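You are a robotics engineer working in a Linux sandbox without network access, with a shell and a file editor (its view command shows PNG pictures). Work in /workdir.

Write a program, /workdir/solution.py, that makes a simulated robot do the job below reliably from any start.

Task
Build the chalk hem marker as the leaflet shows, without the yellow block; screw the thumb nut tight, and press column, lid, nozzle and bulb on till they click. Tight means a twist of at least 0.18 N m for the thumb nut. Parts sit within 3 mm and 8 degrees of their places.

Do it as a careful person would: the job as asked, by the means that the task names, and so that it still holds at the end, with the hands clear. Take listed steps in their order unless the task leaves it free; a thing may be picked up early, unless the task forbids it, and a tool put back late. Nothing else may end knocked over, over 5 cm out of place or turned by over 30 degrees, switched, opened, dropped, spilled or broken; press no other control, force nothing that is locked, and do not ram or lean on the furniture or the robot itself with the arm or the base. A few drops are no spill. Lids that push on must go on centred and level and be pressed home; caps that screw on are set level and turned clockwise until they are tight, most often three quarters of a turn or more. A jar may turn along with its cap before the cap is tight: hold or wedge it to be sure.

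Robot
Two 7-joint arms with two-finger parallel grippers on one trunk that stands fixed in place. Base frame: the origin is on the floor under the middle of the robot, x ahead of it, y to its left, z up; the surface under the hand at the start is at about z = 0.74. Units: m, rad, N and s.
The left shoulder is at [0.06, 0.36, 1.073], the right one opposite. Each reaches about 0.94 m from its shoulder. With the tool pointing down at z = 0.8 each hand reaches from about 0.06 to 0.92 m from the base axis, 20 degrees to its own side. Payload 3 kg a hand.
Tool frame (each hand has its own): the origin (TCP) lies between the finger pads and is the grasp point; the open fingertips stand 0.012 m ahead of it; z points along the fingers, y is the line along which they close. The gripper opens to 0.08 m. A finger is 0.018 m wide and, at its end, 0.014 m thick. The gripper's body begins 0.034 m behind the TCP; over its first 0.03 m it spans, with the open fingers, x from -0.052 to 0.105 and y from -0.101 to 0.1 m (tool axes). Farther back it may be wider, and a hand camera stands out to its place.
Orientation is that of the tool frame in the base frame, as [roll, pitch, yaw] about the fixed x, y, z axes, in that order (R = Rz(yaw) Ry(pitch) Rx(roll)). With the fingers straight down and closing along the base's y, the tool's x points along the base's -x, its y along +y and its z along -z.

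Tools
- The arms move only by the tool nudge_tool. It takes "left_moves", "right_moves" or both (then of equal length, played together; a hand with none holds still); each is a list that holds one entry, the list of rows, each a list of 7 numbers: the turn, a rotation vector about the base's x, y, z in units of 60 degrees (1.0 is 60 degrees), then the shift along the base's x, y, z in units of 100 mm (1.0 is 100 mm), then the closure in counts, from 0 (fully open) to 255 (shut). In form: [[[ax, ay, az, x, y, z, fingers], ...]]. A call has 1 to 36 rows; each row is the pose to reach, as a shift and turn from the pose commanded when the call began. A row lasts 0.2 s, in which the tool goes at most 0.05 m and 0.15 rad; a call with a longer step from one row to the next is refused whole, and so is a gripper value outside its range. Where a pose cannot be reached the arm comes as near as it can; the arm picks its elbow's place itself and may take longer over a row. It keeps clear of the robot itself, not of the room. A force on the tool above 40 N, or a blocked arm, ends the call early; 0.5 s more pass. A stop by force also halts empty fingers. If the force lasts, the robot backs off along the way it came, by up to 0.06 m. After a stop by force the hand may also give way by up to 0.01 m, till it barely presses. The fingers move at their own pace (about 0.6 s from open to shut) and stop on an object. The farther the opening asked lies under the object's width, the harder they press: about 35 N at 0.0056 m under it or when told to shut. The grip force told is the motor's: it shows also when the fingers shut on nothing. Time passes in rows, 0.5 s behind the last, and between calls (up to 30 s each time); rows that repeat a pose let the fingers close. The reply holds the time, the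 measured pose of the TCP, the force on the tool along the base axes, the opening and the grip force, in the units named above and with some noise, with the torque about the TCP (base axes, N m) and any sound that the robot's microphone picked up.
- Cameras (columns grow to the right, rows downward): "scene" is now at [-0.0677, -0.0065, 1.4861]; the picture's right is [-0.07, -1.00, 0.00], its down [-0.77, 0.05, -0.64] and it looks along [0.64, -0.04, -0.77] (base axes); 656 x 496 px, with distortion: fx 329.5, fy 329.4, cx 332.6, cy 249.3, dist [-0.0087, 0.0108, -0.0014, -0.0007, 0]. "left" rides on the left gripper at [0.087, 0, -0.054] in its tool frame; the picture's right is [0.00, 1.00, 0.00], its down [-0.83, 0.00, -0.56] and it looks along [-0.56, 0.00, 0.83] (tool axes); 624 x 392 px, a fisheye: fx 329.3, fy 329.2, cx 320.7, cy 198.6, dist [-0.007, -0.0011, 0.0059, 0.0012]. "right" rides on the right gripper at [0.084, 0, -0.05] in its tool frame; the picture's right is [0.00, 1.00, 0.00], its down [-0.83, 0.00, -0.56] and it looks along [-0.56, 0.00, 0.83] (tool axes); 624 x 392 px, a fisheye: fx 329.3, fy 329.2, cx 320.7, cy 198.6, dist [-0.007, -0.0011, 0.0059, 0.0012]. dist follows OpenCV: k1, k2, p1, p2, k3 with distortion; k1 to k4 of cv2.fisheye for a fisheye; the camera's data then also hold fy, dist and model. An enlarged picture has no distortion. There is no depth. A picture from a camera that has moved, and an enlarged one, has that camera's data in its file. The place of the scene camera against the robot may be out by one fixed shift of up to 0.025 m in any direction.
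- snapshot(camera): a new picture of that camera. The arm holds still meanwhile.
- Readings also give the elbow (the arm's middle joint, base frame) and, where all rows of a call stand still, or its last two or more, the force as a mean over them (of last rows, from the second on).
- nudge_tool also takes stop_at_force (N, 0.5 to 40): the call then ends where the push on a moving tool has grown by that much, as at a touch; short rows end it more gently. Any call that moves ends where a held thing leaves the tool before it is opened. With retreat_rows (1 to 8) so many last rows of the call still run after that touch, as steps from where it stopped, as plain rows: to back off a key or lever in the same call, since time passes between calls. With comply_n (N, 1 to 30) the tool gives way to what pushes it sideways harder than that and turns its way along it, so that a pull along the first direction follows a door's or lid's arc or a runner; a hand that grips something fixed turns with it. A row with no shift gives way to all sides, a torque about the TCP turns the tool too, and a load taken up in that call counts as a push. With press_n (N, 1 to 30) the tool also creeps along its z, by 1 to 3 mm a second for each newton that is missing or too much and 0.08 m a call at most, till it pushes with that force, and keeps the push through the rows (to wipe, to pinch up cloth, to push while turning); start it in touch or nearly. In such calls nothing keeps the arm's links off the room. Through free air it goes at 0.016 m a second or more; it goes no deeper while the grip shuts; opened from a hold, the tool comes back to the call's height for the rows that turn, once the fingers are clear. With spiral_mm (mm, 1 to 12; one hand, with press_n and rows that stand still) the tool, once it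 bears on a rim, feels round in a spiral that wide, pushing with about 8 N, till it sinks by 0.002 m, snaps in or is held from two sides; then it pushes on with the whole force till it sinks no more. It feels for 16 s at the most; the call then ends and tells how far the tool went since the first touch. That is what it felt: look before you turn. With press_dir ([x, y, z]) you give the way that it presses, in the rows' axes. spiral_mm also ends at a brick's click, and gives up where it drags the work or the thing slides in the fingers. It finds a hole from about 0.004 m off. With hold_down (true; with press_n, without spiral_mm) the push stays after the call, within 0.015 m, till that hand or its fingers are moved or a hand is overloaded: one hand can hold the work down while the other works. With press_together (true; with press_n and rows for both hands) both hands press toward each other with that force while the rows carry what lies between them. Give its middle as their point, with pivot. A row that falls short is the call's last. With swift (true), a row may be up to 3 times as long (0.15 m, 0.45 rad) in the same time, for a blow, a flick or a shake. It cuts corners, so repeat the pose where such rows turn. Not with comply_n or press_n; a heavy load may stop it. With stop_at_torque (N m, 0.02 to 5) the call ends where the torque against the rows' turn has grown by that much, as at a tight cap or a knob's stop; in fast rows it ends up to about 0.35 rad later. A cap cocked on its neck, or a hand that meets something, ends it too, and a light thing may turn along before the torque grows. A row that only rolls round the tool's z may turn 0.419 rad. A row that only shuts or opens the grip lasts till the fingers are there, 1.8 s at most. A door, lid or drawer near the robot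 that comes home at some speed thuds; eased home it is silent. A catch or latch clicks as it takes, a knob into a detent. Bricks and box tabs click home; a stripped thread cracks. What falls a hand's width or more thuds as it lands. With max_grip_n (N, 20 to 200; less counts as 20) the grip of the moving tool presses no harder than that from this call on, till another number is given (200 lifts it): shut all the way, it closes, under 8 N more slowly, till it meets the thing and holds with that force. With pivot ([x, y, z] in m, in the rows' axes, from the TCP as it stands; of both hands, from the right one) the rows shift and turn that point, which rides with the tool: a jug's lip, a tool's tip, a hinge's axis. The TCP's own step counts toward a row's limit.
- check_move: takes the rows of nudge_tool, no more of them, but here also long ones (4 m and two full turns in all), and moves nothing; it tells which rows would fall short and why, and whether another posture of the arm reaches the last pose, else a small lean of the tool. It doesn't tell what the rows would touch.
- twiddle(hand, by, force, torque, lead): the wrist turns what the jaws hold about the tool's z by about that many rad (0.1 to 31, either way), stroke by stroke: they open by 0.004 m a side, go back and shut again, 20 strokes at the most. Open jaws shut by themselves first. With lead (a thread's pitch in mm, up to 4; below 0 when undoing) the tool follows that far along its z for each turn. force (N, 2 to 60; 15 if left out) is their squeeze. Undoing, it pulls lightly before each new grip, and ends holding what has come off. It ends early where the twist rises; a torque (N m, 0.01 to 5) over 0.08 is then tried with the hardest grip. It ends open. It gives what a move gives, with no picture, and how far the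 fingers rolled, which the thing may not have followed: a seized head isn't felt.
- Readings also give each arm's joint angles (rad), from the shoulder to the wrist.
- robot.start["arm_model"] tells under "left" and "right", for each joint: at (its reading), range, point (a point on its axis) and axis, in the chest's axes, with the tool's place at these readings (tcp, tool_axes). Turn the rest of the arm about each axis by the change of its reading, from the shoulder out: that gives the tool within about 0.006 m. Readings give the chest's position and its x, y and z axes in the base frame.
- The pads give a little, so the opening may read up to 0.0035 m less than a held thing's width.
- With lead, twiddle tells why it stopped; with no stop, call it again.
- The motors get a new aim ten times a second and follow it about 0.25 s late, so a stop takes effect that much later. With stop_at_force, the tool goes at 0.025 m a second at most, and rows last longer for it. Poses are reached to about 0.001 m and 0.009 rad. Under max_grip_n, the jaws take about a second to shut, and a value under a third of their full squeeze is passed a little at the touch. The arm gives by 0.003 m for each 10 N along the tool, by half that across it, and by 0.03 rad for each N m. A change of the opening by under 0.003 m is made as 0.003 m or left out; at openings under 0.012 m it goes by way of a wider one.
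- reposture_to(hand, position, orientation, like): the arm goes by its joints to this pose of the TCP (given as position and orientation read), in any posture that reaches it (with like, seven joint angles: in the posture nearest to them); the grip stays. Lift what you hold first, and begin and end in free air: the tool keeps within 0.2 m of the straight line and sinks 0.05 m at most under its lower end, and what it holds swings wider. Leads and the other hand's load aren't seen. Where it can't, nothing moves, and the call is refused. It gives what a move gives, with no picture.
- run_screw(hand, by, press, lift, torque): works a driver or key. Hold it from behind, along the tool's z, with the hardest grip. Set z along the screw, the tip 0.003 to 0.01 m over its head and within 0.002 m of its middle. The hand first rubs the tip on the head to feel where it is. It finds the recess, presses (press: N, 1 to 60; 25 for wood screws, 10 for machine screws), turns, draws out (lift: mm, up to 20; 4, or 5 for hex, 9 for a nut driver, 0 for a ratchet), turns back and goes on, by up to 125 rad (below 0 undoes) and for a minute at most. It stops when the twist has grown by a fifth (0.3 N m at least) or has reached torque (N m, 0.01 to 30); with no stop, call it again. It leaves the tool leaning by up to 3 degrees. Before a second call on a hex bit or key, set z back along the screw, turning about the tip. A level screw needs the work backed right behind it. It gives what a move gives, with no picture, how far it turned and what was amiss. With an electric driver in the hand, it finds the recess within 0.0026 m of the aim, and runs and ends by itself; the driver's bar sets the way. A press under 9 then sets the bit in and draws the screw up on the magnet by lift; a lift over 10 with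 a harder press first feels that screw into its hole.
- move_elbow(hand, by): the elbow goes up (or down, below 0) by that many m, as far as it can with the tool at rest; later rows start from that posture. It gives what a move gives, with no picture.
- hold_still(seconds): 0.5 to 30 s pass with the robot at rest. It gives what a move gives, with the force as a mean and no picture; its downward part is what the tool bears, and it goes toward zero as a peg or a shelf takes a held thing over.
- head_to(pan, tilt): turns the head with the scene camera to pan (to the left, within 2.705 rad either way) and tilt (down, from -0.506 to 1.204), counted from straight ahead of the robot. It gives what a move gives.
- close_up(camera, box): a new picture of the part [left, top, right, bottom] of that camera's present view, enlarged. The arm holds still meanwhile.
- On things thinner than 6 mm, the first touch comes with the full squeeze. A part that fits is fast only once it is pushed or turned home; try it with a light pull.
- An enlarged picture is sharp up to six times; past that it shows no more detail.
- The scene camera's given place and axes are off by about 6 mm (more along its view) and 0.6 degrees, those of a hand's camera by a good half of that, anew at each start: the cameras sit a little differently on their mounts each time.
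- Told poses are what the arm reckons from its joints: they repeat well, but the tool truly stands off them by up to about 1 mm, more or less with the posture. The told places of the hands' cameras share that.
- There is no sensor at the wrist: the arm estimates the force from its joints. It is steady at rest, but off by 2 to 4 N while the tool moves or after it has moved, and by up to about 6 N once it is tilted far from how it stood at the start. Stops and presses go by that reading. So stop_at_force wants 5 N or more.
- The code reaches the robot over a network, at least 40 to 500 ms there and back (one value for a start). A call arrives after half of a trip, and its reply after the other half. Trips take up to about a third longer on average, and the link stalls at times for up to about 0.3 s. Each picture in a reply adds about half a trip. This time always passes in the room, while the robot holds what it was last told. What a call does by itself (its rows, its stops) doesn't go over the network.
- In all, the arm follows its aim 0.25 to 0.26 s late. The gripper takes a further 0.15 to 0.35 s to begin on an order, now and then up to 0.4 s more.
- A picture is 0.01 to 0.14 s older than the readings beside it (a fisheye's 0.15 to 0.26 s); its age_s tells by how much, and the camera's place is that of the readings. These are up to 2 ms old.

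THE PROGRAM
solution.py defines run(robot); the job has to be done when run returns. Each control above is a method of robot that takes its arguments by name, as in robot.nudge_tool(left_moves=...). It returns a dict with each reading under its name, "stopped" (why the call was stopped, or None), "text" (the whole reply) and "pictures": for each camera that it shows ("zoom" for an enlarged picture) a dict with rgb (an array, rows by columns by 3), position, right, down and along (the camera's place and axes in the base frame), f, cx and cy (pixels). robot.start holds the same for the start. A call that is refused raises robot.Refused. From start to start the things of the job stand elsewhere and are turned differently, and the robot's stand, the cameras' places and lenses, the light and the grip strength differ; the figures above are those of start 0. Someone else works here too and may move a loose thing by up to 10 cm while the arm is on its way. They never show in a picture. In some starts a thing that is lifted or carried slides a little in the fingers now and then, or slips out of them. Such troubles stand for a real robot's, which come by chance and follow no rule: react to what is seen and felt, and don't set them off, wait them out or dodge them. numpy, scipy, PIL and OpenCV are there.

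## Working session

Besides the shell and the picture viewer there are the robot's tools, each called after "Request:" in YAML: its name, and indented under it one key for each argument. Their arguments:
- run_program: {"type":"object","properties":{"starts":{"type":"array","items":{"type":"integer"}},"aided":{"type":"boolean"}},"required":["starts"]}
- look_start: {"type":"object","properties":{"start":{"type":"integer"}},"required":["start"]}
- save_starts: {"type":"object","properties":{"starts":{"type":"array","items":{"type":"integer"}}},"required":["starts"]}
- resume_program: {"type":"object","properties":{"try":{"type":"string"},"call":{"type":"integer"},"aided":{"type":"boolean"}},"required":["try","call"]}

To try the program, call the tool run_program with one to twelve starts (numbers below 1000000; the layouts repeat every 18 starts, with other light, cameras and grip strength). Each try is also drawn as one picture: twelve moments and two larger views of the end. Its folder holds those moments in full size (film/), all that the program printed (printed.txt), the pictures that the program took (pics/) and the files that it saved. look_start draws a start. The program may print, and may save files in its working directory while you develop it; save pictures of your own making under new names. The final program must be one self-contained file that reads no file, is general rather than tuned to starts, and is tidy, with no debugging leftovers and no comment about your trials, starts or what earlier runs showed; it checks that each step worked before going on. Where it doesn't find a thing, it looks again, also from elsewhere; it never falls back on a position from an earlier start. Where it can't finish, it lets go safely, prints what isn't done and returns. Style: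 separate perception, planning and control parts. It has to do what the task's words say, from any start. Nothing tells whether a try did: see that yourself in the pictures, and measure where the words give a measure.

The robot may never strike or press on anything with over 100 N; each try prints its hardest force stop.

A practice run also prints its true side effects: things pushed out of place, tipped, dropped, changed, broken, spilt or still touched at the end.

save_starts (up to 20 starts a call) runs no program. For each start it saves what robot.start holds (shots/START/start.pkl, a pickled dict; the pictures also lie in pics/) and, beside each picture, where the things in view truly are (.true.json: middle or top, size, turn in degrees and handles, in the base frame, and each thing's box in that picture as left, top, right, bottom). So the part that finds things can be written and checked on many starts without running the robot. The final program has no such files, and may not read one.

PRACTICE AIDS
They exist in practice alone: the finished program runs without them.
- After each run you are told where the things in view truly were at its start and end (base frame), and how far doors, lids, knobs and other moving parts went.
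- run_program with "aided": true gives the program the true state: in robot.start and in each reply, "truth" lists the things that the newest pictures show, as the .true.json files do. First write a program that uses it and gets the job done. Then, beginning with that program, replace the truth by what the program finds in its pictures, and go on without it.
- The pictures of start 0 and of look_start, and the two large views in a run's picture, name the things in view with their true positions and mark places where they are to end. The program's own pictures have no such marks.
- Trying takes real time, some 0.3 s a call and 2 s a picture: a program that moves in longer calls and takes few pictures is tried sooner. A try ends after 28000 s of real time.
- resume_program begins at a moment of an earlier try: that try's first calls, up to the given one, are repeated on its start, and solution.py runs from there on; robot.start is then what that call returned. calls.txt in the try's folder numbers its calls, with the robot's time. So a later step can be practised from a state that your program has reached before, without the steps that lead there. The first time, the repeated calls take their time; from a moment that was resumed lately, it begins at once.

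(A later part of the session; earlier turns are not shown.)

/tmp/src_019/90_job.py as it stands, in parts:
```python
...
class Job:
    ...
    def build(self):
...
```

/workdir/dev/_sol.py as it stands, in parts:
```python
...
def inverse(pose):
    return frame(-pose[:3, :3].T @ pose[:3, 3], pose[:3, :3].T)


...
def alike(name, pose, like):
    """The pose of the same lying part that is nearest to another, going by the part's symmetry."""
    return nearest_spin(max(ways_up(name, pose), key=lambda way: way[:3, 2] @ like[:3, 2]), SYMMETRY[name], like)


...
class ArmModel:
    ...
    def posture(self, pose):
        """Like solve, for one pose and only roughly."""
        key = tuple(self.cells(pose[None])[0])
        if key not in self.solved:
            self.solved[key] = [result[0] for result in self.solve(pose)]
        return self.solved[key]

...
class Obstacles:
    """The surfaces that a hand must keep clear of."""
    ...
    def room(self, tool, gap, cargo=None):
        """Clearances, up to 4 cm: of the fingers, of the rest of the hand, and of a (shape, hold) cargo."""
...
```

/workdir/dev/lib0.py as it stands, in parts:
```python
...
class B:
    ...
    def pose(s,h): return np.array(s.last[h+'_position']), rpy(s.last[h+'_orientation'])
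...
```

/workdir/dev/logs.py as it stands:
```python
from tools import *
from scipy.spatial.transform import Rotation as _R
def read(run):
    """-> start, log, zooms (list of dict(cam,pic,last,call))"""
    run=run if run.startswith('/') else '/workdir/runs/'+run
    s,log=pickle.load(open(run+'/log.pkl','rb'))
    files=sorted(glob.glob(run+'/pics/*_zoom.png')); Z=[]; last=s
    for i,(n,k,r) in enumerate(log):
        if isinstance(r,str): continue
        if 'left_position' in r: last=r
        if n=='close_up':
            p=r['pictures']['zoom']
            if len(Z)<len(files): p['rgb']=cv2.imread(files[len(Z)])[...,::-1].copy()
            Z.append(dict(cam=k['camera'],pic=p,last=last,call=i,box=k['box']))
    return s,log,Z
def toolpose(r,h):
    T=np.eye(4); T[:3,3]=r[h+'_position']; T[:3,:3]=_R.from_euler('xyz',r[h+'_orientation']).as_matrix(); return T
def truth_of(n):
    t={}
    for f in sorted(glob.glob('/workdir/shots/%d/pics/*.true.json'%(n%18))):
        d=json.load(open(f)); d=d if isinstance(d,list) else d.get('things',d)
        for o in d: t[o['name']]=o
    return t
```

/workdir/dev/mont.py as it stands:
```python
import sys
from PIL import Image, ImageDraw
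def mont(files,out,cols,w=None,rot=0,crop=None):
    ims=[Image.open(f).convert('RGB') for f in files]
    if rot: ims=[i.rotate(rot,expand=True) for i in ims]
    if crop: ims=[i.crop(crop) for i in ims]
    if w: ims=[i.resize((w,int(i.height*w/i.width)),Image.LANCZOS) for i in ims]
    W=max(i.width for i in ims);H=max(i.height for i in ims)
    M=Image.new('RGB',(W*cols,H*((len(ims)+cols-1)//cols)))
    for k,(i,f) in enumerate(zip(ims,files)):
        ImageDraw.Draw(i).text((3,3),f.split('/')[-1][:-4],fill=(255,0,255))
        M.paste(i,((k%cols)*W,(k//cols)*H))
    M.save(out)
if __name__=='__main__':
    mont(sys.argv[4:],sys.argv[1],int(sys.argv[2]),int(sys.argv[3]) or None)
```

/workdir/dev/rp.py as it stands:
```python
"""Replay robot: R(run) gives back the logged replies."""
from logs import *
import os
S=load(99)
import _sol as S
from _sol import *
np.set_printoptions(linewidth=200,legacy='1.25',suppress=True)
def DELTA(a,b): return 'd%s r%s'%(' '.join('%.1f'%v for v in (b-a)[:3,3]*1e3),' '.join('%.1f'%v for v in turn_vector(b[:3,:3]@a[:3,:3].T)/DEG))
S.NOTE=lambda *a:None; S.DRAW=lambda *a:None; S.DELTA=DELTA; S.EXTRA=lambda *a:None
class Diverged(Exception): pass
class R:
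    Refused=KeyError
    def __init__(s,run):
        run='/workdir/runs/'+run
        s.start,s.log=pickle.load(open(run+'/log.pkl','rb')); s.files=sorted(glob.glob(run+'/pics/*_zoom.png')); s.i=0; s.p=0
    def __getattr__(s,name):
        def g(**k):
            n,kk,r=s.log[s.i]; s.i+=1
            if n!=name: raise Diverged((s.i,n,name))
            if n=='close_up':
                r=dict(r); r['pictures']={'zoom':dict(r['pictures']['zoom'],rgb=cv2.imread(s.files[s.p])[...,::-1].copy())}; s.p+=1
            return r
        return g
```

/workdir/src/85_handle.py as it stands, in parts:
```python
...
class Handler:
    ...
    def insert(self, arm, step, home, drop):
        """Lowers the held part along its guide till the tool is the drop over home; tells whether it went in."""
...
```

```bash
cd /workdir; export OMP_NUM_THREADS=1 OPENBLAS_NUM_THREADS=1; cat > dev/t48.py <<'E'
import sys; sys.path.insert(0,'dev')
from rp import *
r=R(sys.argv[1]); stop=int(sys.argv[2]); job=Job(r)
_ad=S.adapted
def ad(tr,model,w,name):
    out=_ad(tr,model,w,name)
    was=tr.pick@inverse(tr.grip.tool); pose=alike(name,w.poses[name],was); ob=Obstacles(w,[name]); p=pose@tr.grip.tool
    print(r.i,name,'ok' if out else 'NONE','doubt',name in w.doubtful,DELTA(was,pose),'| pick',DELTA(tr.pick,p),'room',(np.array(ob.room(tr.pick,tr.grip.width+.006)[:2])*1e3).round(1),(np.array(ob.room(p,tr.grip.width+.006)[:2])*1e3).round(1),'comfort %.2f %.2f'%(model.posture(tr.pick)[1],model.posture(p)[1]))
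    if r.i>=stop: raise SystemExit
    return out
S.adapted=ad
job.build()
E
time python3 dev/t48.py 022_start38 79; python3 dev/mont.py /tmp/m.png 4 400 runs/022_start38/d0{45,50,52,59,62,68}*.jpg; grep -n "def fit_resting" -B32 -A28 src/*.py | cut -d- -f3- | head -90
```

```text
23 column ok doubt False d0.8 -1.0 -0.0 r-0.0 -0.1 -1.3 | pick d0.6 -1.0 -0.0 r-0.0 -0.1 -1.3 room [40. 40.] [40. 40.] comfort 0.60 0.60
Looking again: the part slipped out of the right hand.
45 column NONE doubt True d2.7 -0.3 2.8 r-0.5 4.3 2.4 | pick d2.5 3.7 -4.5 r-0.5 4.3 2.4 room [ 6.6 33.6] [ 1.8 30. ] comfort 0.33 0.01
52 column NONE doubt True d5.6 0.5 -0.0 r-0.5 -0.0 -0.5 | pick d5.6 -0.3 0.0 r-0.5 -0.0 -0.5 room [ 2.7 26.4] [ 6.4 27.6] comfort 0.14 0.16
59 column NONE doubt False d-0.2 1.0 1.8 r-0.2 1.7 0.1 | pick d-0.4 1.2 -1.1 r-0.2 1.7 0.1 room [ 5.7 29.4] [ 4.6 28.5] comfort 0.31 0.12
62 column ok doubt True d5.1 -0.5 -0.4 r0.5 -0.6 -0.1 | pick d5.2 -0.6 0.5 r0.5 -0.6 -0.1 room [ 5.  28.7] [ 7.  31.6] comfort 0.15 0.15
68 column NONE doubt False d-0.1 0.7 1.8 r-0.1 1.7 0.2 | pick d-0.3 1.0 -1.1 r-0.1 1.7 0.2 room [ 5.4 29. ] [ 4.2 28.3] comfort 0.31 0.12
Looking again: the column does not keep still.
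79 column ok doubt False d0.2 -0.3 -2.8 r-0.1 -1.9 -0.0 | pick d0.2 -0.4 0.0 r-0.1 -1.9 -0.0 room [ 4.6 28.5] [ 4.6 28.1] comfort 0.15 0.15
    told = views[0].mount
    fits = [fit_pose(OPEN_PADS, frame(depth * MM * told[:3, 2]), views, [0.006] * 6, reach=5 * MM,
                     prior=np.eye(4), pivot=told[:3, 3]) for depth in (-12, -6, 0, 6, 12)]
    best = max(fits, key=lambda fit: fit.support)
    return Fit(inverse(best.pose) @ told, best.support)


def overlap(first, second):
    """Whether two Sightings claim the same room."""
    a, b = (carry(s.pose, SHAPES[s.name].points[::3]) for s in (first, second))
    return max(np.mean(cKDTree(p).query(q)[0] < 4 * MM) for p, q in ((a, b), (b, a))) > 0.25


def usual(name, pose):
    """A little less than 1 for a pose in which such a part is seldom found."""
    if name in ("nozzle", "bulb"):
        return 1.0 if abs(pose[2, 2]) < 0.5 or pose[2, 2] > 0.97 else 0.85
    return 1.0 if pose[2, 2] > 0.75 else 0.85


def poise(name, poses, world):
    """How well a part would rest at each pose, from 0.4 to 1: on the ground, and with its weight held."""
    shape, poses = SHAPES[name], np.array(poses)
    points = shape.probes @ poses[:, :3, :3].transpose(0, 2, 1)
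    distances = world.over_ground(points + poses[:, None, :3, 3])
    gaps = distances.min(1)
    touching = distances < np.maximum(gaps, 0)[:, None] + 1.5 * MM
    arms = (points - (poses[:, :3, :3] @ shape.points.mean(0))[:, None])[..., :2] @ disc(1, 8).T
    overhang = -np.where(touching[..., None], arms, -1).max(1).min(1)
    return (1 - 0.4 * ramp(np.abs(gaps), 1 * MM, 6 * MM)) * (1 - 0.3 * ramp(overhang, 1.5 * MM, 6 * MM))


src/35_find.py:536:def fit_resting(name, pose, views, world):
    """Fits a loose part near a pose; away from the board's edge it keeps close to that pose's lean."""
    shape = SHAPES[name]
    at_edge = abs(world.off_board(carry(pose, shape.middle))) < shape.radius
    tip = 8 * DEG if at_edge else 2 * DEG
    slack = [5 * MM, 5 * MM, 1.5 * MM if at_edge else 0.8 * MM, tip, tip, 12 * DEG]
    return fit_pose(shape, pose, views, slack, world.screens([name]), 2 * MM + 0.06 * shape.radius).pose


real	1m8.065s
user	1m7.458s
sys	0m0.914s
```

View /tmp/m.png

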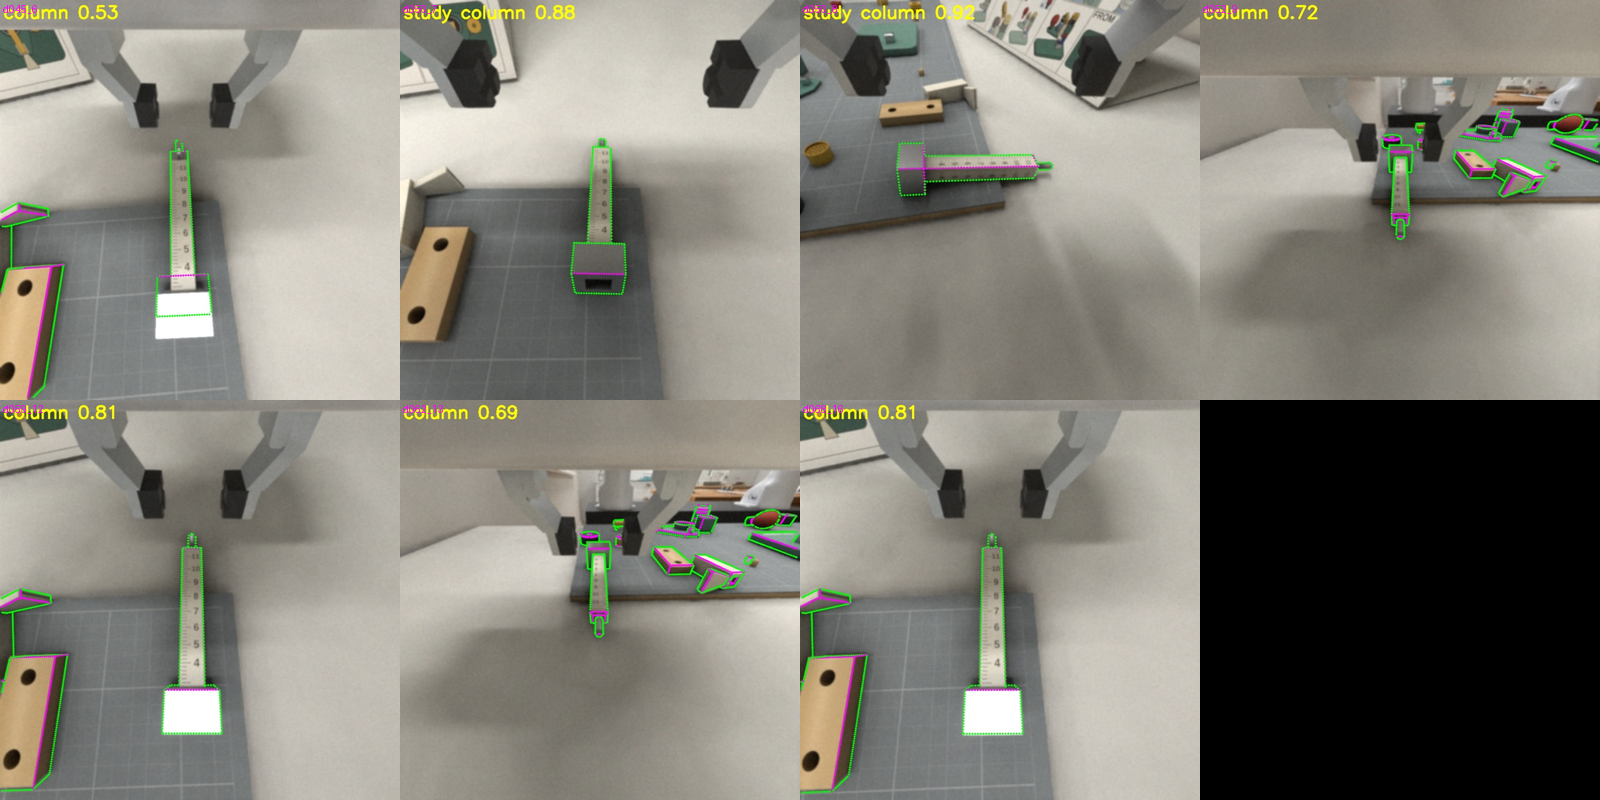

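```bash
cd /workdir && wc -l src/*.py && cat src/80_look.py
```

```text
    23 src/00_head.py
    67 src/10_frames.py
   117 src/20_mesh.py
    78 src/25_parts.py
    93 src/27_world.py
   122 src/28_steps.py
   252 src/30_fit.py
   544 src/35_find.py
   168 src/50_arm.py
   133 src/55_route.py
   368 src/60_grasp.py
   238 src/70_control.py
   317 src/80_look.py
   244 src/85_handle.py
   103 src/90_job.py
  2867 total
# =============================================================================
# Looking: cameras taken to where they see what is wanted
# =============================================================================

def box_points(middle, half):
    return middle + np.array(list(itertools.product((-1, 1), repeat=3))) * half


def levelled(board):
    return frame((*board[:2, 3], BOARD_TOP), turn(heading(board) * Z))


class Lookout:
    """Keeps the world up to date."""

    def __init__(self, rig):
        self.rig, self.world = rig, rig.world
        self.false_leads = {name: [] for name in SYMMETRY}     # where a part seemed to be and was not

    def overview(self):
        """A sharp view of the whole table from the scene camera."""
        self.rig.park()
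        regions = [box_points((0.125, 0, 0), (0.375, 0.5, 0)) + np.repeat([0, 0.28], 4)[:, None] * Z]
        regions += [box_points((x, y, 0), (0.15, 0.17, 0)) for x in (-0.12, 0.12) for y in (0.33, 0, -0.33)]
        view = mosaic([self.rig.scene.picture(np.eye(4), carry(self.world.board, region), 2) for region in regions])
        view.grey = self.rig.scene.grey = board_grey(view, self.world)
        return view

    def sight_board(self):
        """The board's rough pose; the head is turned if it does not show."""
        for head in (None, (0, 0.8), (0.3, 0.9), (-0.3, 0.9)):
            if head:
                self.rig.turn_head(*head)
            fit = find_board(self.rig.scene.picture(np.eye(4), box_points((0.62, 0, BOARD_TOP), (0.32, 0.62, 0))))
            if fit.support > SURE:
                return frame(fit.pose[:3, 3], turn(heading(fit.pose) * Z))
        raise Trouble("the work board is nowhere to be seen")

    def survey(self):
        """Finds the board, the leaflet and the parts, and brings the three cameras to agree."""
        self.rig.park()
        rough, world, scene = self.sight_board(), self.world, self.rig.scene
        world.poses = {"rests": world.board}
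        world.move(levelled(rough) @ inverse(world.board))
        view = self.overview()
        board = fit_board(view, rough).pose
        world.move(levelled(board) @ inverse(world.board))
        scene.mount = view.mount = world.board @ inverse(board) @ scene.mount
        world.poses["leaflet"] = find_leaflet(view, world)
        find_parts(view, world, list(SYMMETRY), world.board[:3, 3])
        if "base" not in world.poses:
            self.search("base")
        self.register()

    def register(self):
        """Calibrates the hands' cameras, and moves the world to where they see the base and the board."""
        world, views = self.world, []
        for arm in self.rig.arms.values():
            self.view_from(world.middle("base"), 0.27, ["base"], [view.camera[:3, 2] for view in views], arm=arm)
            wide = arm.picture(carry(world.board, box_points((0, 0, 0), (0.17, 0.41, 0))))
            arm.camera.grey = wide.grey = board_grey(wide, world)
            self.calibrate(arm)
            wide.mount = arm.camera.mount
            close = arm.picture(box_points(world.middle("base"), (0.11, 0.11, 0.01)))
            views += [wide, close]
        found = locate("base", close, world)
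        if not found:
            raise Trouble("the hands do not see the base")
        slack = [3 * MM] * 3 + [0.1 * DEG, 0.1 * DEG, 2 * DEG]
        base = fit_pose(SHAPES["base"], frame(found.pose[:3, 3], turn(heading(found.pose) * Z)),
                        views[1::2], slack, world.screens(["base"])).pose
        motion = frame(base[:3, 3] - world.poses["base"][:3, 3])
        motion[2, 3] = base[2, 3] - world.board[2, 3]
        board = fit_pose(BOARD, motion @ world.board, [without_lines(view, 5) for view in views[::2]],
                         [1 * MM] * 3 + [0.1 * DEG, 0.1 * DEG, 1 * DEG], world.bodies(), 6 * MM, pivot=carry(inverse(world.board), base[:3, 3])).pose
        motion = turned(motion, turn((heading(board) - heading(world.board)) * Z), base[:3, 3])
        world.move(motion)
        world.poses["base"] = frame(base[:3, 3], turn(heading(base) * Z))
        self.rig.scene.mount = motion @ self.rig.scene.mount

    def calibrate(self, arm):
        views = [arm.picture(carry(arm.tool, box_points((0, y, 0.002), (0.012, 0.012, 0.012))), 14) for y in (-0.045, 0.045)]
        for view in views:
            view.tool, view.hand_bodies = np.eye(4), []
        fit = calibrate_mount(views)
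        NOTE(f"{arm.hand} camera: support {fit.support:.2f}", ((inverse(arm.camera.told) @ fit.pose)[:3, 3] / MM).round(1))
        arm.camera.mount = fit.pose

    def refresh(self):
        """Finds the marker and the loose parts anew; what has not moved keeps its finer pose."""
        world, view = self.world, self.overview()
        bare = world.without(set(SYMMETRY) - set(world.built))
        base = Finder(view, bare.without(["base"]), world.middle("base")).again("base", world.poses["base"])
        if base.score < SURE:
            other = locate("base", view, world.without(set(SYMMETRY) - {"base"}))
            base = other if other and other.score > base.score else base
        if base.score > SIGHTED and apart("base", base.pose, world.poses["base"]) > 4 * MM:
            world.correct("base", base.pose)
        loose = [name for name in SYMMETRY if name not in world.built]
        before, trusted = {name: world.poses.pop(name) for name in loose if name in world.poses}, set(loose) - world.doubtful
        found = find_parts(view, world, loose, world.board[:3, 3])
        for name, pose in before.items():
            if name in found and apart(name, found[name].pose, pose) < 5 * MM and name in trusted:
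                world.poses[name] = pose
                world.doubtful.discard(name)
            elif name not in found or (name in trusted and found[name].score < SURE):
                world.poses[name] = pose
                world.doubtful.add(name)
        NOTE("refresh", round(base.score, 2), {name: (round(s.score, 2), name in before and round(apart(name, s.pose, before[name]) / MM)) for name, s in found.items()}, "missing", [name for name in loose if name not in world.poses])
        DRAW(view, world.bodies(), "refresh")

    def search(self, name):
        """Looks for a part that the scene camera does not show: where it fell, round the marker, then all over the table."""
        world = self.world
        spots = [np.r_[arm.lost_at[:2], world.board[2, 3]] for arm in self.rig.arms.values() if arm.lost_at is not None]
        spots += [world.middle("base")] * 3 if "base" in world.poses else []
        close = len(spots)
        spots += list(carry(world.board, [(x, y, 0) for y in (0.2, 0.42, -0.2, -0.42, 0) for x in (-0.07, 0.2)]))
        sides = []
        for k, spot in enumerate(spots):
            try:
                arm = self.view_from(spot, 0.26, list(world.poses), sides if k < close else (), (40 if k < close else 25) * DEG)
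                view = arm.picture(box_points(spot, (0.17, 0.17, 0)))
                sides.append(view.camera[:3, 2])
                lead = Finder(view, world, spot).search([name]).get(name)
                NOTE("search", lead and (round(lead.score, 2), lead.middle.round(3)))
                DRAW(view, world.bodies() + ([(SHAPES[name], lead.pose)] if lead else []), "search")
                if lead and all(np.linalg.norm(lead.middle - other) > 0.01 for other in self.false_leads[name]):
                    world.poses[name] = lead.pose
                    world.doubtful.add(name)
                    self.study(name)
                    return
            except Trouble:
                continue
        self.false_leads[name].clear()
        raise Trouble(f"the {name} is nowhere to be seen")

    def close_view(self, arm, name):
        return arm.picture(box_points(self.world.middle(name), np.array([1, 1, 0.4]) * (SHAPES[name].radius + 0.02)), 0)

    def study(self, name):
        """Looks at a loose part from two sides, to be sure of how it lies."""
        world, views, guesses = self.world, [], []
        for _ in range(2):
            arm = self.view_from(world.middle(name), 0.13 + SHAPES[name].radius, [name],
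                                 [view.camera[:3, 2] for view in views], 40 * DEG)
            views.append(self.close_view(arm, name))
            sighting = locate(name, views[-1], world)
            if sighting:
                world.poses[name] = sighting.pose
                guesses.append(sighting.pose)
        pair = fit_in_both(name, guesses, views, world) if guesses else []
        NOTE("study", name, [(round(s.score, 2), round(angle_between(s.pose[:3, 2], Z) / DEG)) for s in pair], pair and DELTA(pair[0].pose, pair[1].pose))
        for view, s in zip(views, pair):
            DRAW(view, [(SHAPES[name], s.pose)], f"study {name} {s.score:.2f}")
        if not pair or max(sighting.score for sighting in pair) < 0.5:
            self.false_leads[name].append(world.middle(name))
            del world.poses[name]
            raise Trouble(f"the {name} is not where it seemed to be")
        best, other = sorted(pair, key=lambda sighting: -sighting.score)
        agree = other.score > 0.5 and apart(name, best.pose, other.pose) < 5 * MM
        world.poses[name] = midway(name, best.pose, other.pose) if agree else best.pose
        world.doubtful.discard(name)

    def inspect(self, arm, name):
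        """Measures a loose part and its neighbours from where the hand is."""
        world, shape, before = self.world, SHAPES[name], self.world.poses[name]
        view = self.close_view(arm, name)
        sighting = locate(name, view, world)
        NOTE("inspect", name, sighting and (round(sighting.score, 2), ((sighting.middle - world.middle(name)) / MM).round(1), round(angle_between(sighting.pose[:3, 2], Z) / DEG, 1)))
        if not sighting:
            DRAW(view, world.bodies(), f"{name} gone")
            del world.poses[name]
            raise Trouble(f"the {name} is not where it was")
        world.poses[name] = pose = sighting.pose
        rest = lying_flat(name, pose, world)
        if rest is not None:
            world.poses[name] = anchored(settled(name, pose), rest, shape.middle, view, 0)
        elif apart(name, pose, before) < 5 * MM:
            world.poses[name] = at_depth_of(pose, before, shape.middle, view)
        else:
            world.doubtful.add(name)
        DRAW(view, world.bodies(), f"{name} {sighting.score:.2f}")
        near = [other for other in SYMMETRY if other in world.poses and other not in world.built + [name]
                and np.linalg.norm(world.middle(other) - world.middle(name)) < SHAPES[other].radius + 0.07]
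        if near:
            view = arm.picture(np.concatenate([carry(world.poses[other], SHAPES[other].corners) for other in near]), 25)
            for other in near:
                seen = Finder(view, world.without([other]), world.middle(other)).again(other, world.poses[other])
                if seen.score > SURE:
                    world.poses[other] = seen.pose

    def sight_held(self, arm, name):
        """Measures how a part sits between the fingers, unless it is squashed out of shape; tells whether it is there."""
        if name in SOFT and arm.gap < arm.cargo_width - 4 * MM:
            return arm.gripping
        shape, hold = arm.cargo
        core = shape.corners[np.linalg.norm(shape.corners[:, :2], axis=1) < 0.04]
        view = arm.picture(carry(arm.tool @ hold, core), 22, of_cargo=True)
        held = fit_held(shape, hold, view, self.world.screens(), (3 if name in SOFT else 1.5) * DEG)
        NOTE("held", name, round(held.support, 2), DELTA(hold, held.pose), "gap", arm.gap)
        DRAW(view, [(shape, view.tool @ held.pose)], f"{name} {held.support:.2f}")
        if held.support > SIGHTED:
            arm.cargo = shape, held.pose
        return held.support > SIGHTED

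    def sight_seat(self, arm, step, hover):
        """Measures a held part and what takes it, from near a pose that hovers over its seat."""
        world, guides = self.world, guide_spots(step, self.world)
        spots = np.concatenate(list(guides.values()))
        pose = plan_sight(arm.model, arm.camera.mount, hover, spots, Obstacles(world), world.bodies(guides), arm.gap, arm.cargo)
        self.rig.lower_to(arm, pose)
        if not self.sight_held(arm, step.name):
            raise Trouble(f"the {step.name} does not show between the fingers")
        view = arm.picture(np.r_[spots, spots - 0.02 * Z], 25)
        self.follow_marker(arm, {name: points.mean(0) for name, points in guides.items()}, view)

    def find_marker(self, arm):
        """Measures where the marker stands as a whole, as seen from where the hand is."""
        world = self.world
        view = arm.picture(np.concatenate([carry(world.poses[name], SHAPES[name].corners) for name in world.built]), 25)
        fit = fit_marker(view, world)
        NOTE("marker", round(fit.support, 2), fit.count, DELTA(world.poses["base"], fit.pose))
        if fit.support > SIGHTED:
            world.correct("base", fit.pose)
        DRAW(view, world.bodies(), f"marker {fit.support:.2f}")

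    def follow_marker(self, arm, spots, view):
        """Measures parts of the marker, each at a spot; the rest of the marker moves with the first."""
        world = self.world
        for name, spot in spots.items():
            guide = fit_built(name, world.poses[name], spot, view, world.screens([name]))
            if guide.support < 0.5:
                self.find_marker(arm)
                guide = fit_built(name, world.poses[name], spot, view, world.screens([name]))
            NOTE("guide", name, round(guide.support, 2), guide.count, DELTA(world.poses[name], guide.pose))
            if guide.support < SIGHTED:
                DRAW(view, world.bodies(), f"{name} gone")
                raise Trouble(f"the {name} is not where it was")
            if name == next(iter(spots)):
                world.correct(name, guide.pose)
            world.poses[name] = guide.pose
        DRAW(view, world.bodies(), f"guide {guide.support:.2f}")

    def view_guide(self, step):
        """Takes a hand to where it sees a step's guide, and measures the marker from there; gives its arm."""
        shape, half = SHAPES[step.name], step.entry * MM / 2
        arm = self.view_from(carry(seat_of(step, self.world), shape.middle + half * Z), 0.13 + shape.radius + half,
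                             [step.name, step.on], slant=40 * DEG)
        self.find_marker(arm)
        return arm

    def look_at_guide(self, step):
        """Looks for a part on its own guide. Gives the arm that looked, and whether the part is down in its place."""
        world, shape, arm = self.world, SHAPES[step.name], self.view_guide(step)
        seat = seat_of(step, world)
        view = arm.picture(np.r_[carry(seat, shape.corners), carry(seat, shape.corners + step.entry * MM * Z)], 25)
        sighting = fit_on_guide(step, seat, view, world.screens([step.name]))
        NOTE("on guide", round(sighting.score, 2), DELTA(seat, sighting.pose))
        DRAW(view, world.bodies([step.name]) + [(shape, sighting.pose)], f"{step.name} on guide {sighting.score:.2f}")
        if sighting.score < SIGHTED:
            return arm, False
        seated = (sighting.pose - seat)[2, 3] < step.play + 1.5 * MM
        world.poses[step.name] = shifted(sighting.pose, (seat - sighting.pose)[2, 3] * seated * Z)
        world.doubtful.discard(step.name)
        return arm, seated

    def confirm(self, arm, step):
        """Whether a part that was let go sits in its place; if it does not seem to, it is looked at from elsewhere."""
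        if self.check_seat(arm, step):
            return True
        arm = self.view_guide(step)
        self.world.poses[step.name] = seat_of(step, self.world)
        return self.check_seat(arm, step)

    def check_seat(self, arm, step):
        """Whether a part sits in its place, as seen from where the hand is."""
        world, shape = self.world, SHAPES[step.name]
        seat = world.poses[step.name]
        view = arm.picture(carry(seat, shape.corners), 25)
        slack = [1 * MM, 1 * MM, 2 * MM, 2 * DEG, 2 * DEG, 0.01 * DEG if step.symmetry == ROUND else 3 * DEG]
        fit = fit_from_starts(shape, pushed(seat, view, (2.5,)), view, slack, world.screens([step.name]), 2.5 * MM, 0.7)
        score = rate(step.name, fit.pose, view, world.screens([step.name]))
        NOTE("seated", step.name, round(fit.support, 2), round(score, 2), fit.count, DELTA(seat, fit.pose))
        DRAW(view, world.bodies([step.name]) + [(shape, fit.pose)], f"{step.name} seated {fit.support:.2f}")
        found = anchored(fit.pose, seat, shape.middle, view)
        if (score < SIGHTED or np.linalg.norm((found - seat)[:2, 3]) > 4 * MM or abs((fit.pose - seat)[2, 3]) > 4 * MM
                or angle_between(fit.pose[:3, 2], Z) > 6 * DEG):
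            return False
        world.poses[step.name] = turned(found, swing(found[:3, 2], Z), carry(found, shape.middle))
        world.poses[step.name][2, 3] = seat[2, 3]
        return True

    def review(self):
        """The steps whose parts, though they are out in the open, cannot be seen in their places from any side."""
        world, sides = self.world, []
        missed = [step for step in STEPS if step.name in ("nut", "jar", "lid", "nozzle", "pipe", "bulb")]
        while missed and len(sides) < 3:
            arm = self.view_from(world.middle("lid"), 0.22, world.built, sides, 48 * DEG)
            sides.append((arm.tool @ arm.camera.mount)[:3, 2])
            self.find_marker(arm)
            missed = [step for step in missed if not self.check_seat(arm, step)]
        return missed

    def view_from(self, target, distance, subjects, avoid=(), slant=34 * DEG, arm=None):
        """Takes a hand to where its camera sees a target on the subjects; gives its arm."""
        first = arm or self.rig.arm_for(target)
        for arm in [first] + [other for other in self.rig.arms.values() if other is not first and arm is None]:
            pose = plan_view(arm.model, arm.camera.mount, arm.tool, target, distance, Obstacles(self.world),
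                             self.world.bodies(subjects), OPEN, avoid, slant)
            if pose is not None:
                arm.opening = OPEN
                self.rig.go(arm, pose)
                return arm
        raise Trouble(f"no hand has a view of the {subjects[0]}")
```

```bash
cd /workdir && cat src/85_handle.py
```

```text
# =============================================================================
# Handling
# =============================================================================

PRESSES = (22, 32)      # the forces (N) with which a click is sought
TIGHT = 0.18            # the twist (N m) that the nut has to bear
STROKE, STROKES = 240 * DEG, 9      # so many strokes of this length run the nut down the six turns of its thread
NUT_GAP = 0.06          # the opening between two strokes


class Handler:
    """Picks parts up, puts them down and fits them."""

    def __init__(self, rig, lookout):
        self.rig, self.lookout, self.world = rig, lookout, rig.world
        self.fast = set()       # the parts that have clicked or are tight
        self.taken = None       # the part that was picked up last, and where it lay
        self.strokes = 0        # how many long strokes that part has had since

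    def approach(self, name, plan):
        """Plans a transfer and brings the open hand behind its grasp, with the part seen from there."""
        world, transfer = self.world, None
        for _ in range(5):
            if name not in world.poses:
                self.lookout.search(name)
            if name in world.doubtful:
                self.lookout.study(name)
                transfer = None
            busy = next((hand for hand, arm in self.rig.arms.items() if not arm.parked), None)
            transfer = transfer or plan(self.rig.models, world, name, busy)
            if not transfer:
                world.doubtful.add(name)
                raise Trouble(f"there is no way to take the {name}")
            arm = self.rig.arms[transfer.hand]
            NOTE("plan", name, transfer.hand, transfer.final, round(transfer.cost, 1), "slant", round(angle_between(transfer.pick[:3, 2], -Z) / DEG), round(angle_between((transfer.goal @ transfer.grip.tool)[:3, 2], -Z) / DEG), "tcp", (transfer.grip.tool[:3, 3] / MM).round(1))
            arm.opening = transfer.opening
            self.rig.go(arm, backed(transfer.pick, BACK_OFF))
            self.lookout.inspect(arm, name)
            transfer = adapted(transfer, arm.model, world, name)
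            if transfer and name not in world.doubtful and arm.near(backed(transfer.pick, BACK_OFF), 0.012, 0.15):
                return transfer
        raise Trouble(f"the {name} does not keep still")

    def grasp(self, arm, name, transfer):
        grip = transfer.grip
        arm.opening = transfer.opening
        arm.glide(backed(transfer.pick, BACK_OFF - 0.01), 0.02)
        blocked = arm.creep(transfer.pick, TOUCH) and not arm.near(transfer.pick, 2 * MM)
        if not blocked:
            arm.set_fingers(0)
        NOTE("grasp", name, blocked, arm.gap, arm.reading("finger_force"), DELTA(transfer.pick, arm.tool))
        if blocked or not arm.gripping or not -grip.give < arm.gap - grip.width < 2 * MM:
            self.release(arm, transfer.opening, backed(arm.aim, BACK_OFF))
            arm.model.shunned.append(transfer.pick)
            self.world.doubtful.add(name)
            raise Trouble(f"the fingers did not close on the {name}")
        short = carry(inverse(arm.tool), transfer.pick[:3, 3]) * (1, 0, 1)
        arm.cargo, arm.cargo_width = (SHAPES[name], shifted(inverse(grip.tool), short)), grip.width
        self.taken, self.strokes = (name, transfer.pick @ inverse(grip.tool)), 0
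        del self.world.poses[name]
        self.fast.discard(name)
        self.rig.link.clicked = False
        arm.glide(shifted(arm.aim, 0.012 * Z), 0.006)

    def release(self, arm, opening, retreat):
        arm.cargo = None
        arm.set_fingers(opening)
        arm.glide(retreat, settle=SETTLE)

    def set_down(self, arm, name, goal):
        """Puts the held part down at a pose on the board, or as near to it as it comes."""
        shape = SHAPES[name]
        tool = goal @ inverse(arm.cargo[1])
        self.rig.go(arm, shifted(tool, 0.03 * Z))
        touched = arm.creep(shifted(tool, -4 * MM * Z), 6, 1.5 * MM)
        NOTE("set down", touched, DELTA(tool, arm.tool))
        self.world.poses[name] = pose = self.world.rested(shape, settled(name, arm.tool @ arm.cargo[1]))
        if pose[2, 2] < 0.99:
            self.world.doubtful.add(name)
        self.release(arm, min(arm.gap + 2 * RELEASE, OPEN), backed(arm.aim, BACK_OFF))

    def put_back(self):
        """Sets what a hand holds down where it was taken from."""
        for arm in self.rig.arms.values():
            if arm.cargo:
                self.set_down(arm, *self.taken)

    def let_go(self):
        """Lowers what a hand still holds till it meets something, and lets go of it there."""
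        for arm in self.rig.arms.values():
            if arm.cargo:
                arm.creep(shifted(arm.aim, (self.world.board[2, 3] - arm.aim[2, 3]) * Z), TOUCH)
                self.release(arm, min(arm.gap + RELEASE, OPEN), shifted(arm.aim, 0.06 * Z))

    def fit(self, arm, step, transfer):
        """Brings the held part onto its guide and down it, presses it if it clicks, and lets go."""
        world, entry = self.world, step.entry * MM
        drop = min(step.drops, key=lambda drop: abs(drop * MM - (transfer.goal - seat_of(step, world))[2, 3])) * MM

        def seat():
            return nearest_spin(seat_of(step, world), step.symmetry, transfer.goal)

        def tool_at(height):
            return shifted(seat(), height * Z) @ inverse(arm.cargo[1])

        pressed = False
        for _ in range(4):
            self.lookout.sight_seat(arm, step, tool_at(entry + HOVER))
            gap = arm.gap
            arm.glide(tool_at(entry + HOVER), 0.01)
            arm.trim(tool_at(entry + 3 * MM))
            if abs(arm.gap - gap) > 2 * MM:     # the part has slid, or has sprung back into shape
                self.lookout.sight_held(arm, step.name)
                arm.trim(tool_at(entry + 3 * MM))
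            if self.insert(arm, step, tool_at(0), drop):
                if step.fixing != "clicks" or self.press(arm, step) or pressed:
                    break
                pressed = True      # with no click it may stand beside its peg, so it is set on once more
            arm.glide(shifted(arm.aim, (tool_at(entry + HOVER) - arm.aim)[2, 3] * Z), 0.005)
        else:
            arm.model.shunned.append(tool_at(0))
            raise Trouble(f"the {step.name} did not go in")
        clear = shifted(arm.aim, (tool_at(entry + HOVER + 0.015) - arm.aim)[2, 3] * Z)
        world.poses[step.name] = seat_of(step, world)
        self.release(arm, transfer.grip.width + RELEASE, clear)

    def finish(self, arm, step):
        """Makes a part that was let go on its guide fast, and sees that it sits in its place."""
        try:
            if step.fixing == "screws" and step.name not in self.fast:
                arm = self.screw(arm, step)
                self.lookout.find_marker(arm)
                self.world.poses[step.name] = seat_of(step, self.world)
            if step.fixing == "clicks" and step.name not in self.fast:
                arm = self.press_on_top(arm, step)
            if not self.lookout.confirm(arm, step):
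                raise Trouble(f"the {step.name} does not sit in its place")
        except Trouble:
            del self.world.poses[step.name]
            raise
        self.world.built.append(step.name)

    def insert(self, arm, step, home, drop):
        """Lowers the held part along its guide till the tool is the drop over home; tells whether it went in."""
        def height():
            return (arm.tool - home)[2, 3]

        lowest, enough = drop or -4 * MM, drop + step.play
        for feels in range(3):
            if feels:
                arm.feel()
                NOTE("feel", DELTA(home, arm.tool), EXTRA(self.rig.link.readings))
            if height() > lowest + 1 * MM and not (feels and height() < enough):
                met = arm.creep(shifted(arm.aim, (lowest - height()) * Z), TOUCH, 2 * MM)
                NOTE("down", met, DELTA(home, arm.tool), arm.reading("wrist_force"), self.rig.link.readings.get("heard"))
            if height() < enough or self.rig.link.clicked:
                return True
            if feels and height() > (step.entry - 2) * MM:
                break
        return False

    def press(self, arm, step):
        """Pushes straight down, each time harder, till the part has clicked; tells whether it has."""
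        for force in PRESSES:
            before = arm.tool
            arm.creep(shifted(arm.aim, -0.018 * Z), force, 1 * MM)
            NOTE("press", force, DELTA(before, arm.tool), arm.reading("wrist_force"), self.rig.link.readings.get("heard"))
            if self.rig.link.clicked:
                self.fast.add(step.name)
                return True
        return False

    def hover_over(self, first, step, point, opening, without=()):
        """Takes a hand, fingers down, to a little over a point. Gives its arm, and its pose with the tips at the point."""
        for arm in sorted(self.rig.arms.values(), key=lambda arm: arm is not first):
            pose = plan_upright(arm.model, arm.tool, point + FINGERTIP * Z, Obstacles(self.world, without), opening)
            if pose is not None:
                arm.opening = opening
                self.rig.go(arm, shifted(pose, 0.025 * Z))
                return arm, pose
        raise Trouble(f"the {step.name} cannot be reached from above")

    def press_on_top(self, arm, step):
        """Presses a part home with the shut fingers of the given arm or the other; gives the one that did it."""
        arm, pose = self.hover_over(arm, step, self.top_of(step.name) + 5 * MM * Z, 0, [step.name])
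        arm.creep(shifted(pose, -8 * MM * Z), TOUCH, 2 * MM)
        self.press(arm, step)
        arm.opening = 0.04
        arm.glide(shifted(pose, 0.04 * Z), settle=SETTLE)
        return arm

    def screw(self, arm, step):
        """Runs the nut that sits on its stud down with a light grip, and tightens it; gives the arm that did it."""
        world = self.world
        arm, pose = self.hover_over(arm, step, seat_of(step, world)[:3, 3] + 2.5 * MM * Z, NUT_GAP)
        before, view = seat_of(step, world), arm.picture(carry(world.poses["sleeve"], SHAPES["sleeve"].corners), 25)
        self.lookout.follow_marker(arm, {"sleeve": self.top_of("sleeve")}, view)
        world.poses[step.name] = seat_of(step, world)
        pose = shifted(pose, (world.poses[step.name] - before)[:3, 3])
        arm.glide(shifted(pose, 0.02 * Z))
        try:
            if arm.creep(pose, TOUCH):
                raise Trouble("the fingers do not get round the nut")
            while self.strokes < STROKES:
                self.take_nut(arm, LIGHT)
                self.strokes += 1
                arm.roll(STROKE)
                arm.set_fingers(NUT_GAP)
            firm = 0
            for _ in range(20):
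                firm = firm + 1 if self.tighten(arm) >= TIGHT else 0
                if firm == 2:
                    self.fast.add(step.name)
                    return arm
            raise Trouble("the nut did not get tight")
        finally:
            self.release(arm, NUT_GAP, shifted(arm.aim, 0.04 * Z))

    def take_nut(self, arm, squeeze):
        arm.wind_back(STROKE)
        arm.set_fingers(0, squeeze)
        if abs(arm.gap - STEP_OF["nut"].pinches[0].width * MM) > 2.5 * MM:
            raise Trouble("the nut is not between the fingers")

    def tighten(self, arm):
        """A short, slow stroke with a firm grip, in which the pads slip over one corner of a tight nut.

        Gives the most twist that the nut bore in it, counted from what the arm reads before and after.
        """
        self.take_nut(arm, FIRM)
        torques = [arm.reading("ft_torque")[2]]
        for _ in range(7):
            arm.roll(5 * DEG)
            torques.append(arm.reading("ft_torque")[2])
        NOTE("tighten", arm.gap, arm.reading("finger_force"), torques, self.rig.link.readings.get("heard"))
        arm.set_fingers(NUT_GAP)
        idle = np.linspace(torques[0], arm.reading("ft_torque")[2], len(torques))
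        NOTE("twist", round(np.convolve(torques - idle, np.ones(3) / 3, "valid").max(), 2))
        return np.convolve(torques - idle, np.ones(3) / 3, "valid").max()

    def top_of(self, name):
        return carry(self.world.poses[name], SHAPES[name].corners[:, 2].max() * Z)
```

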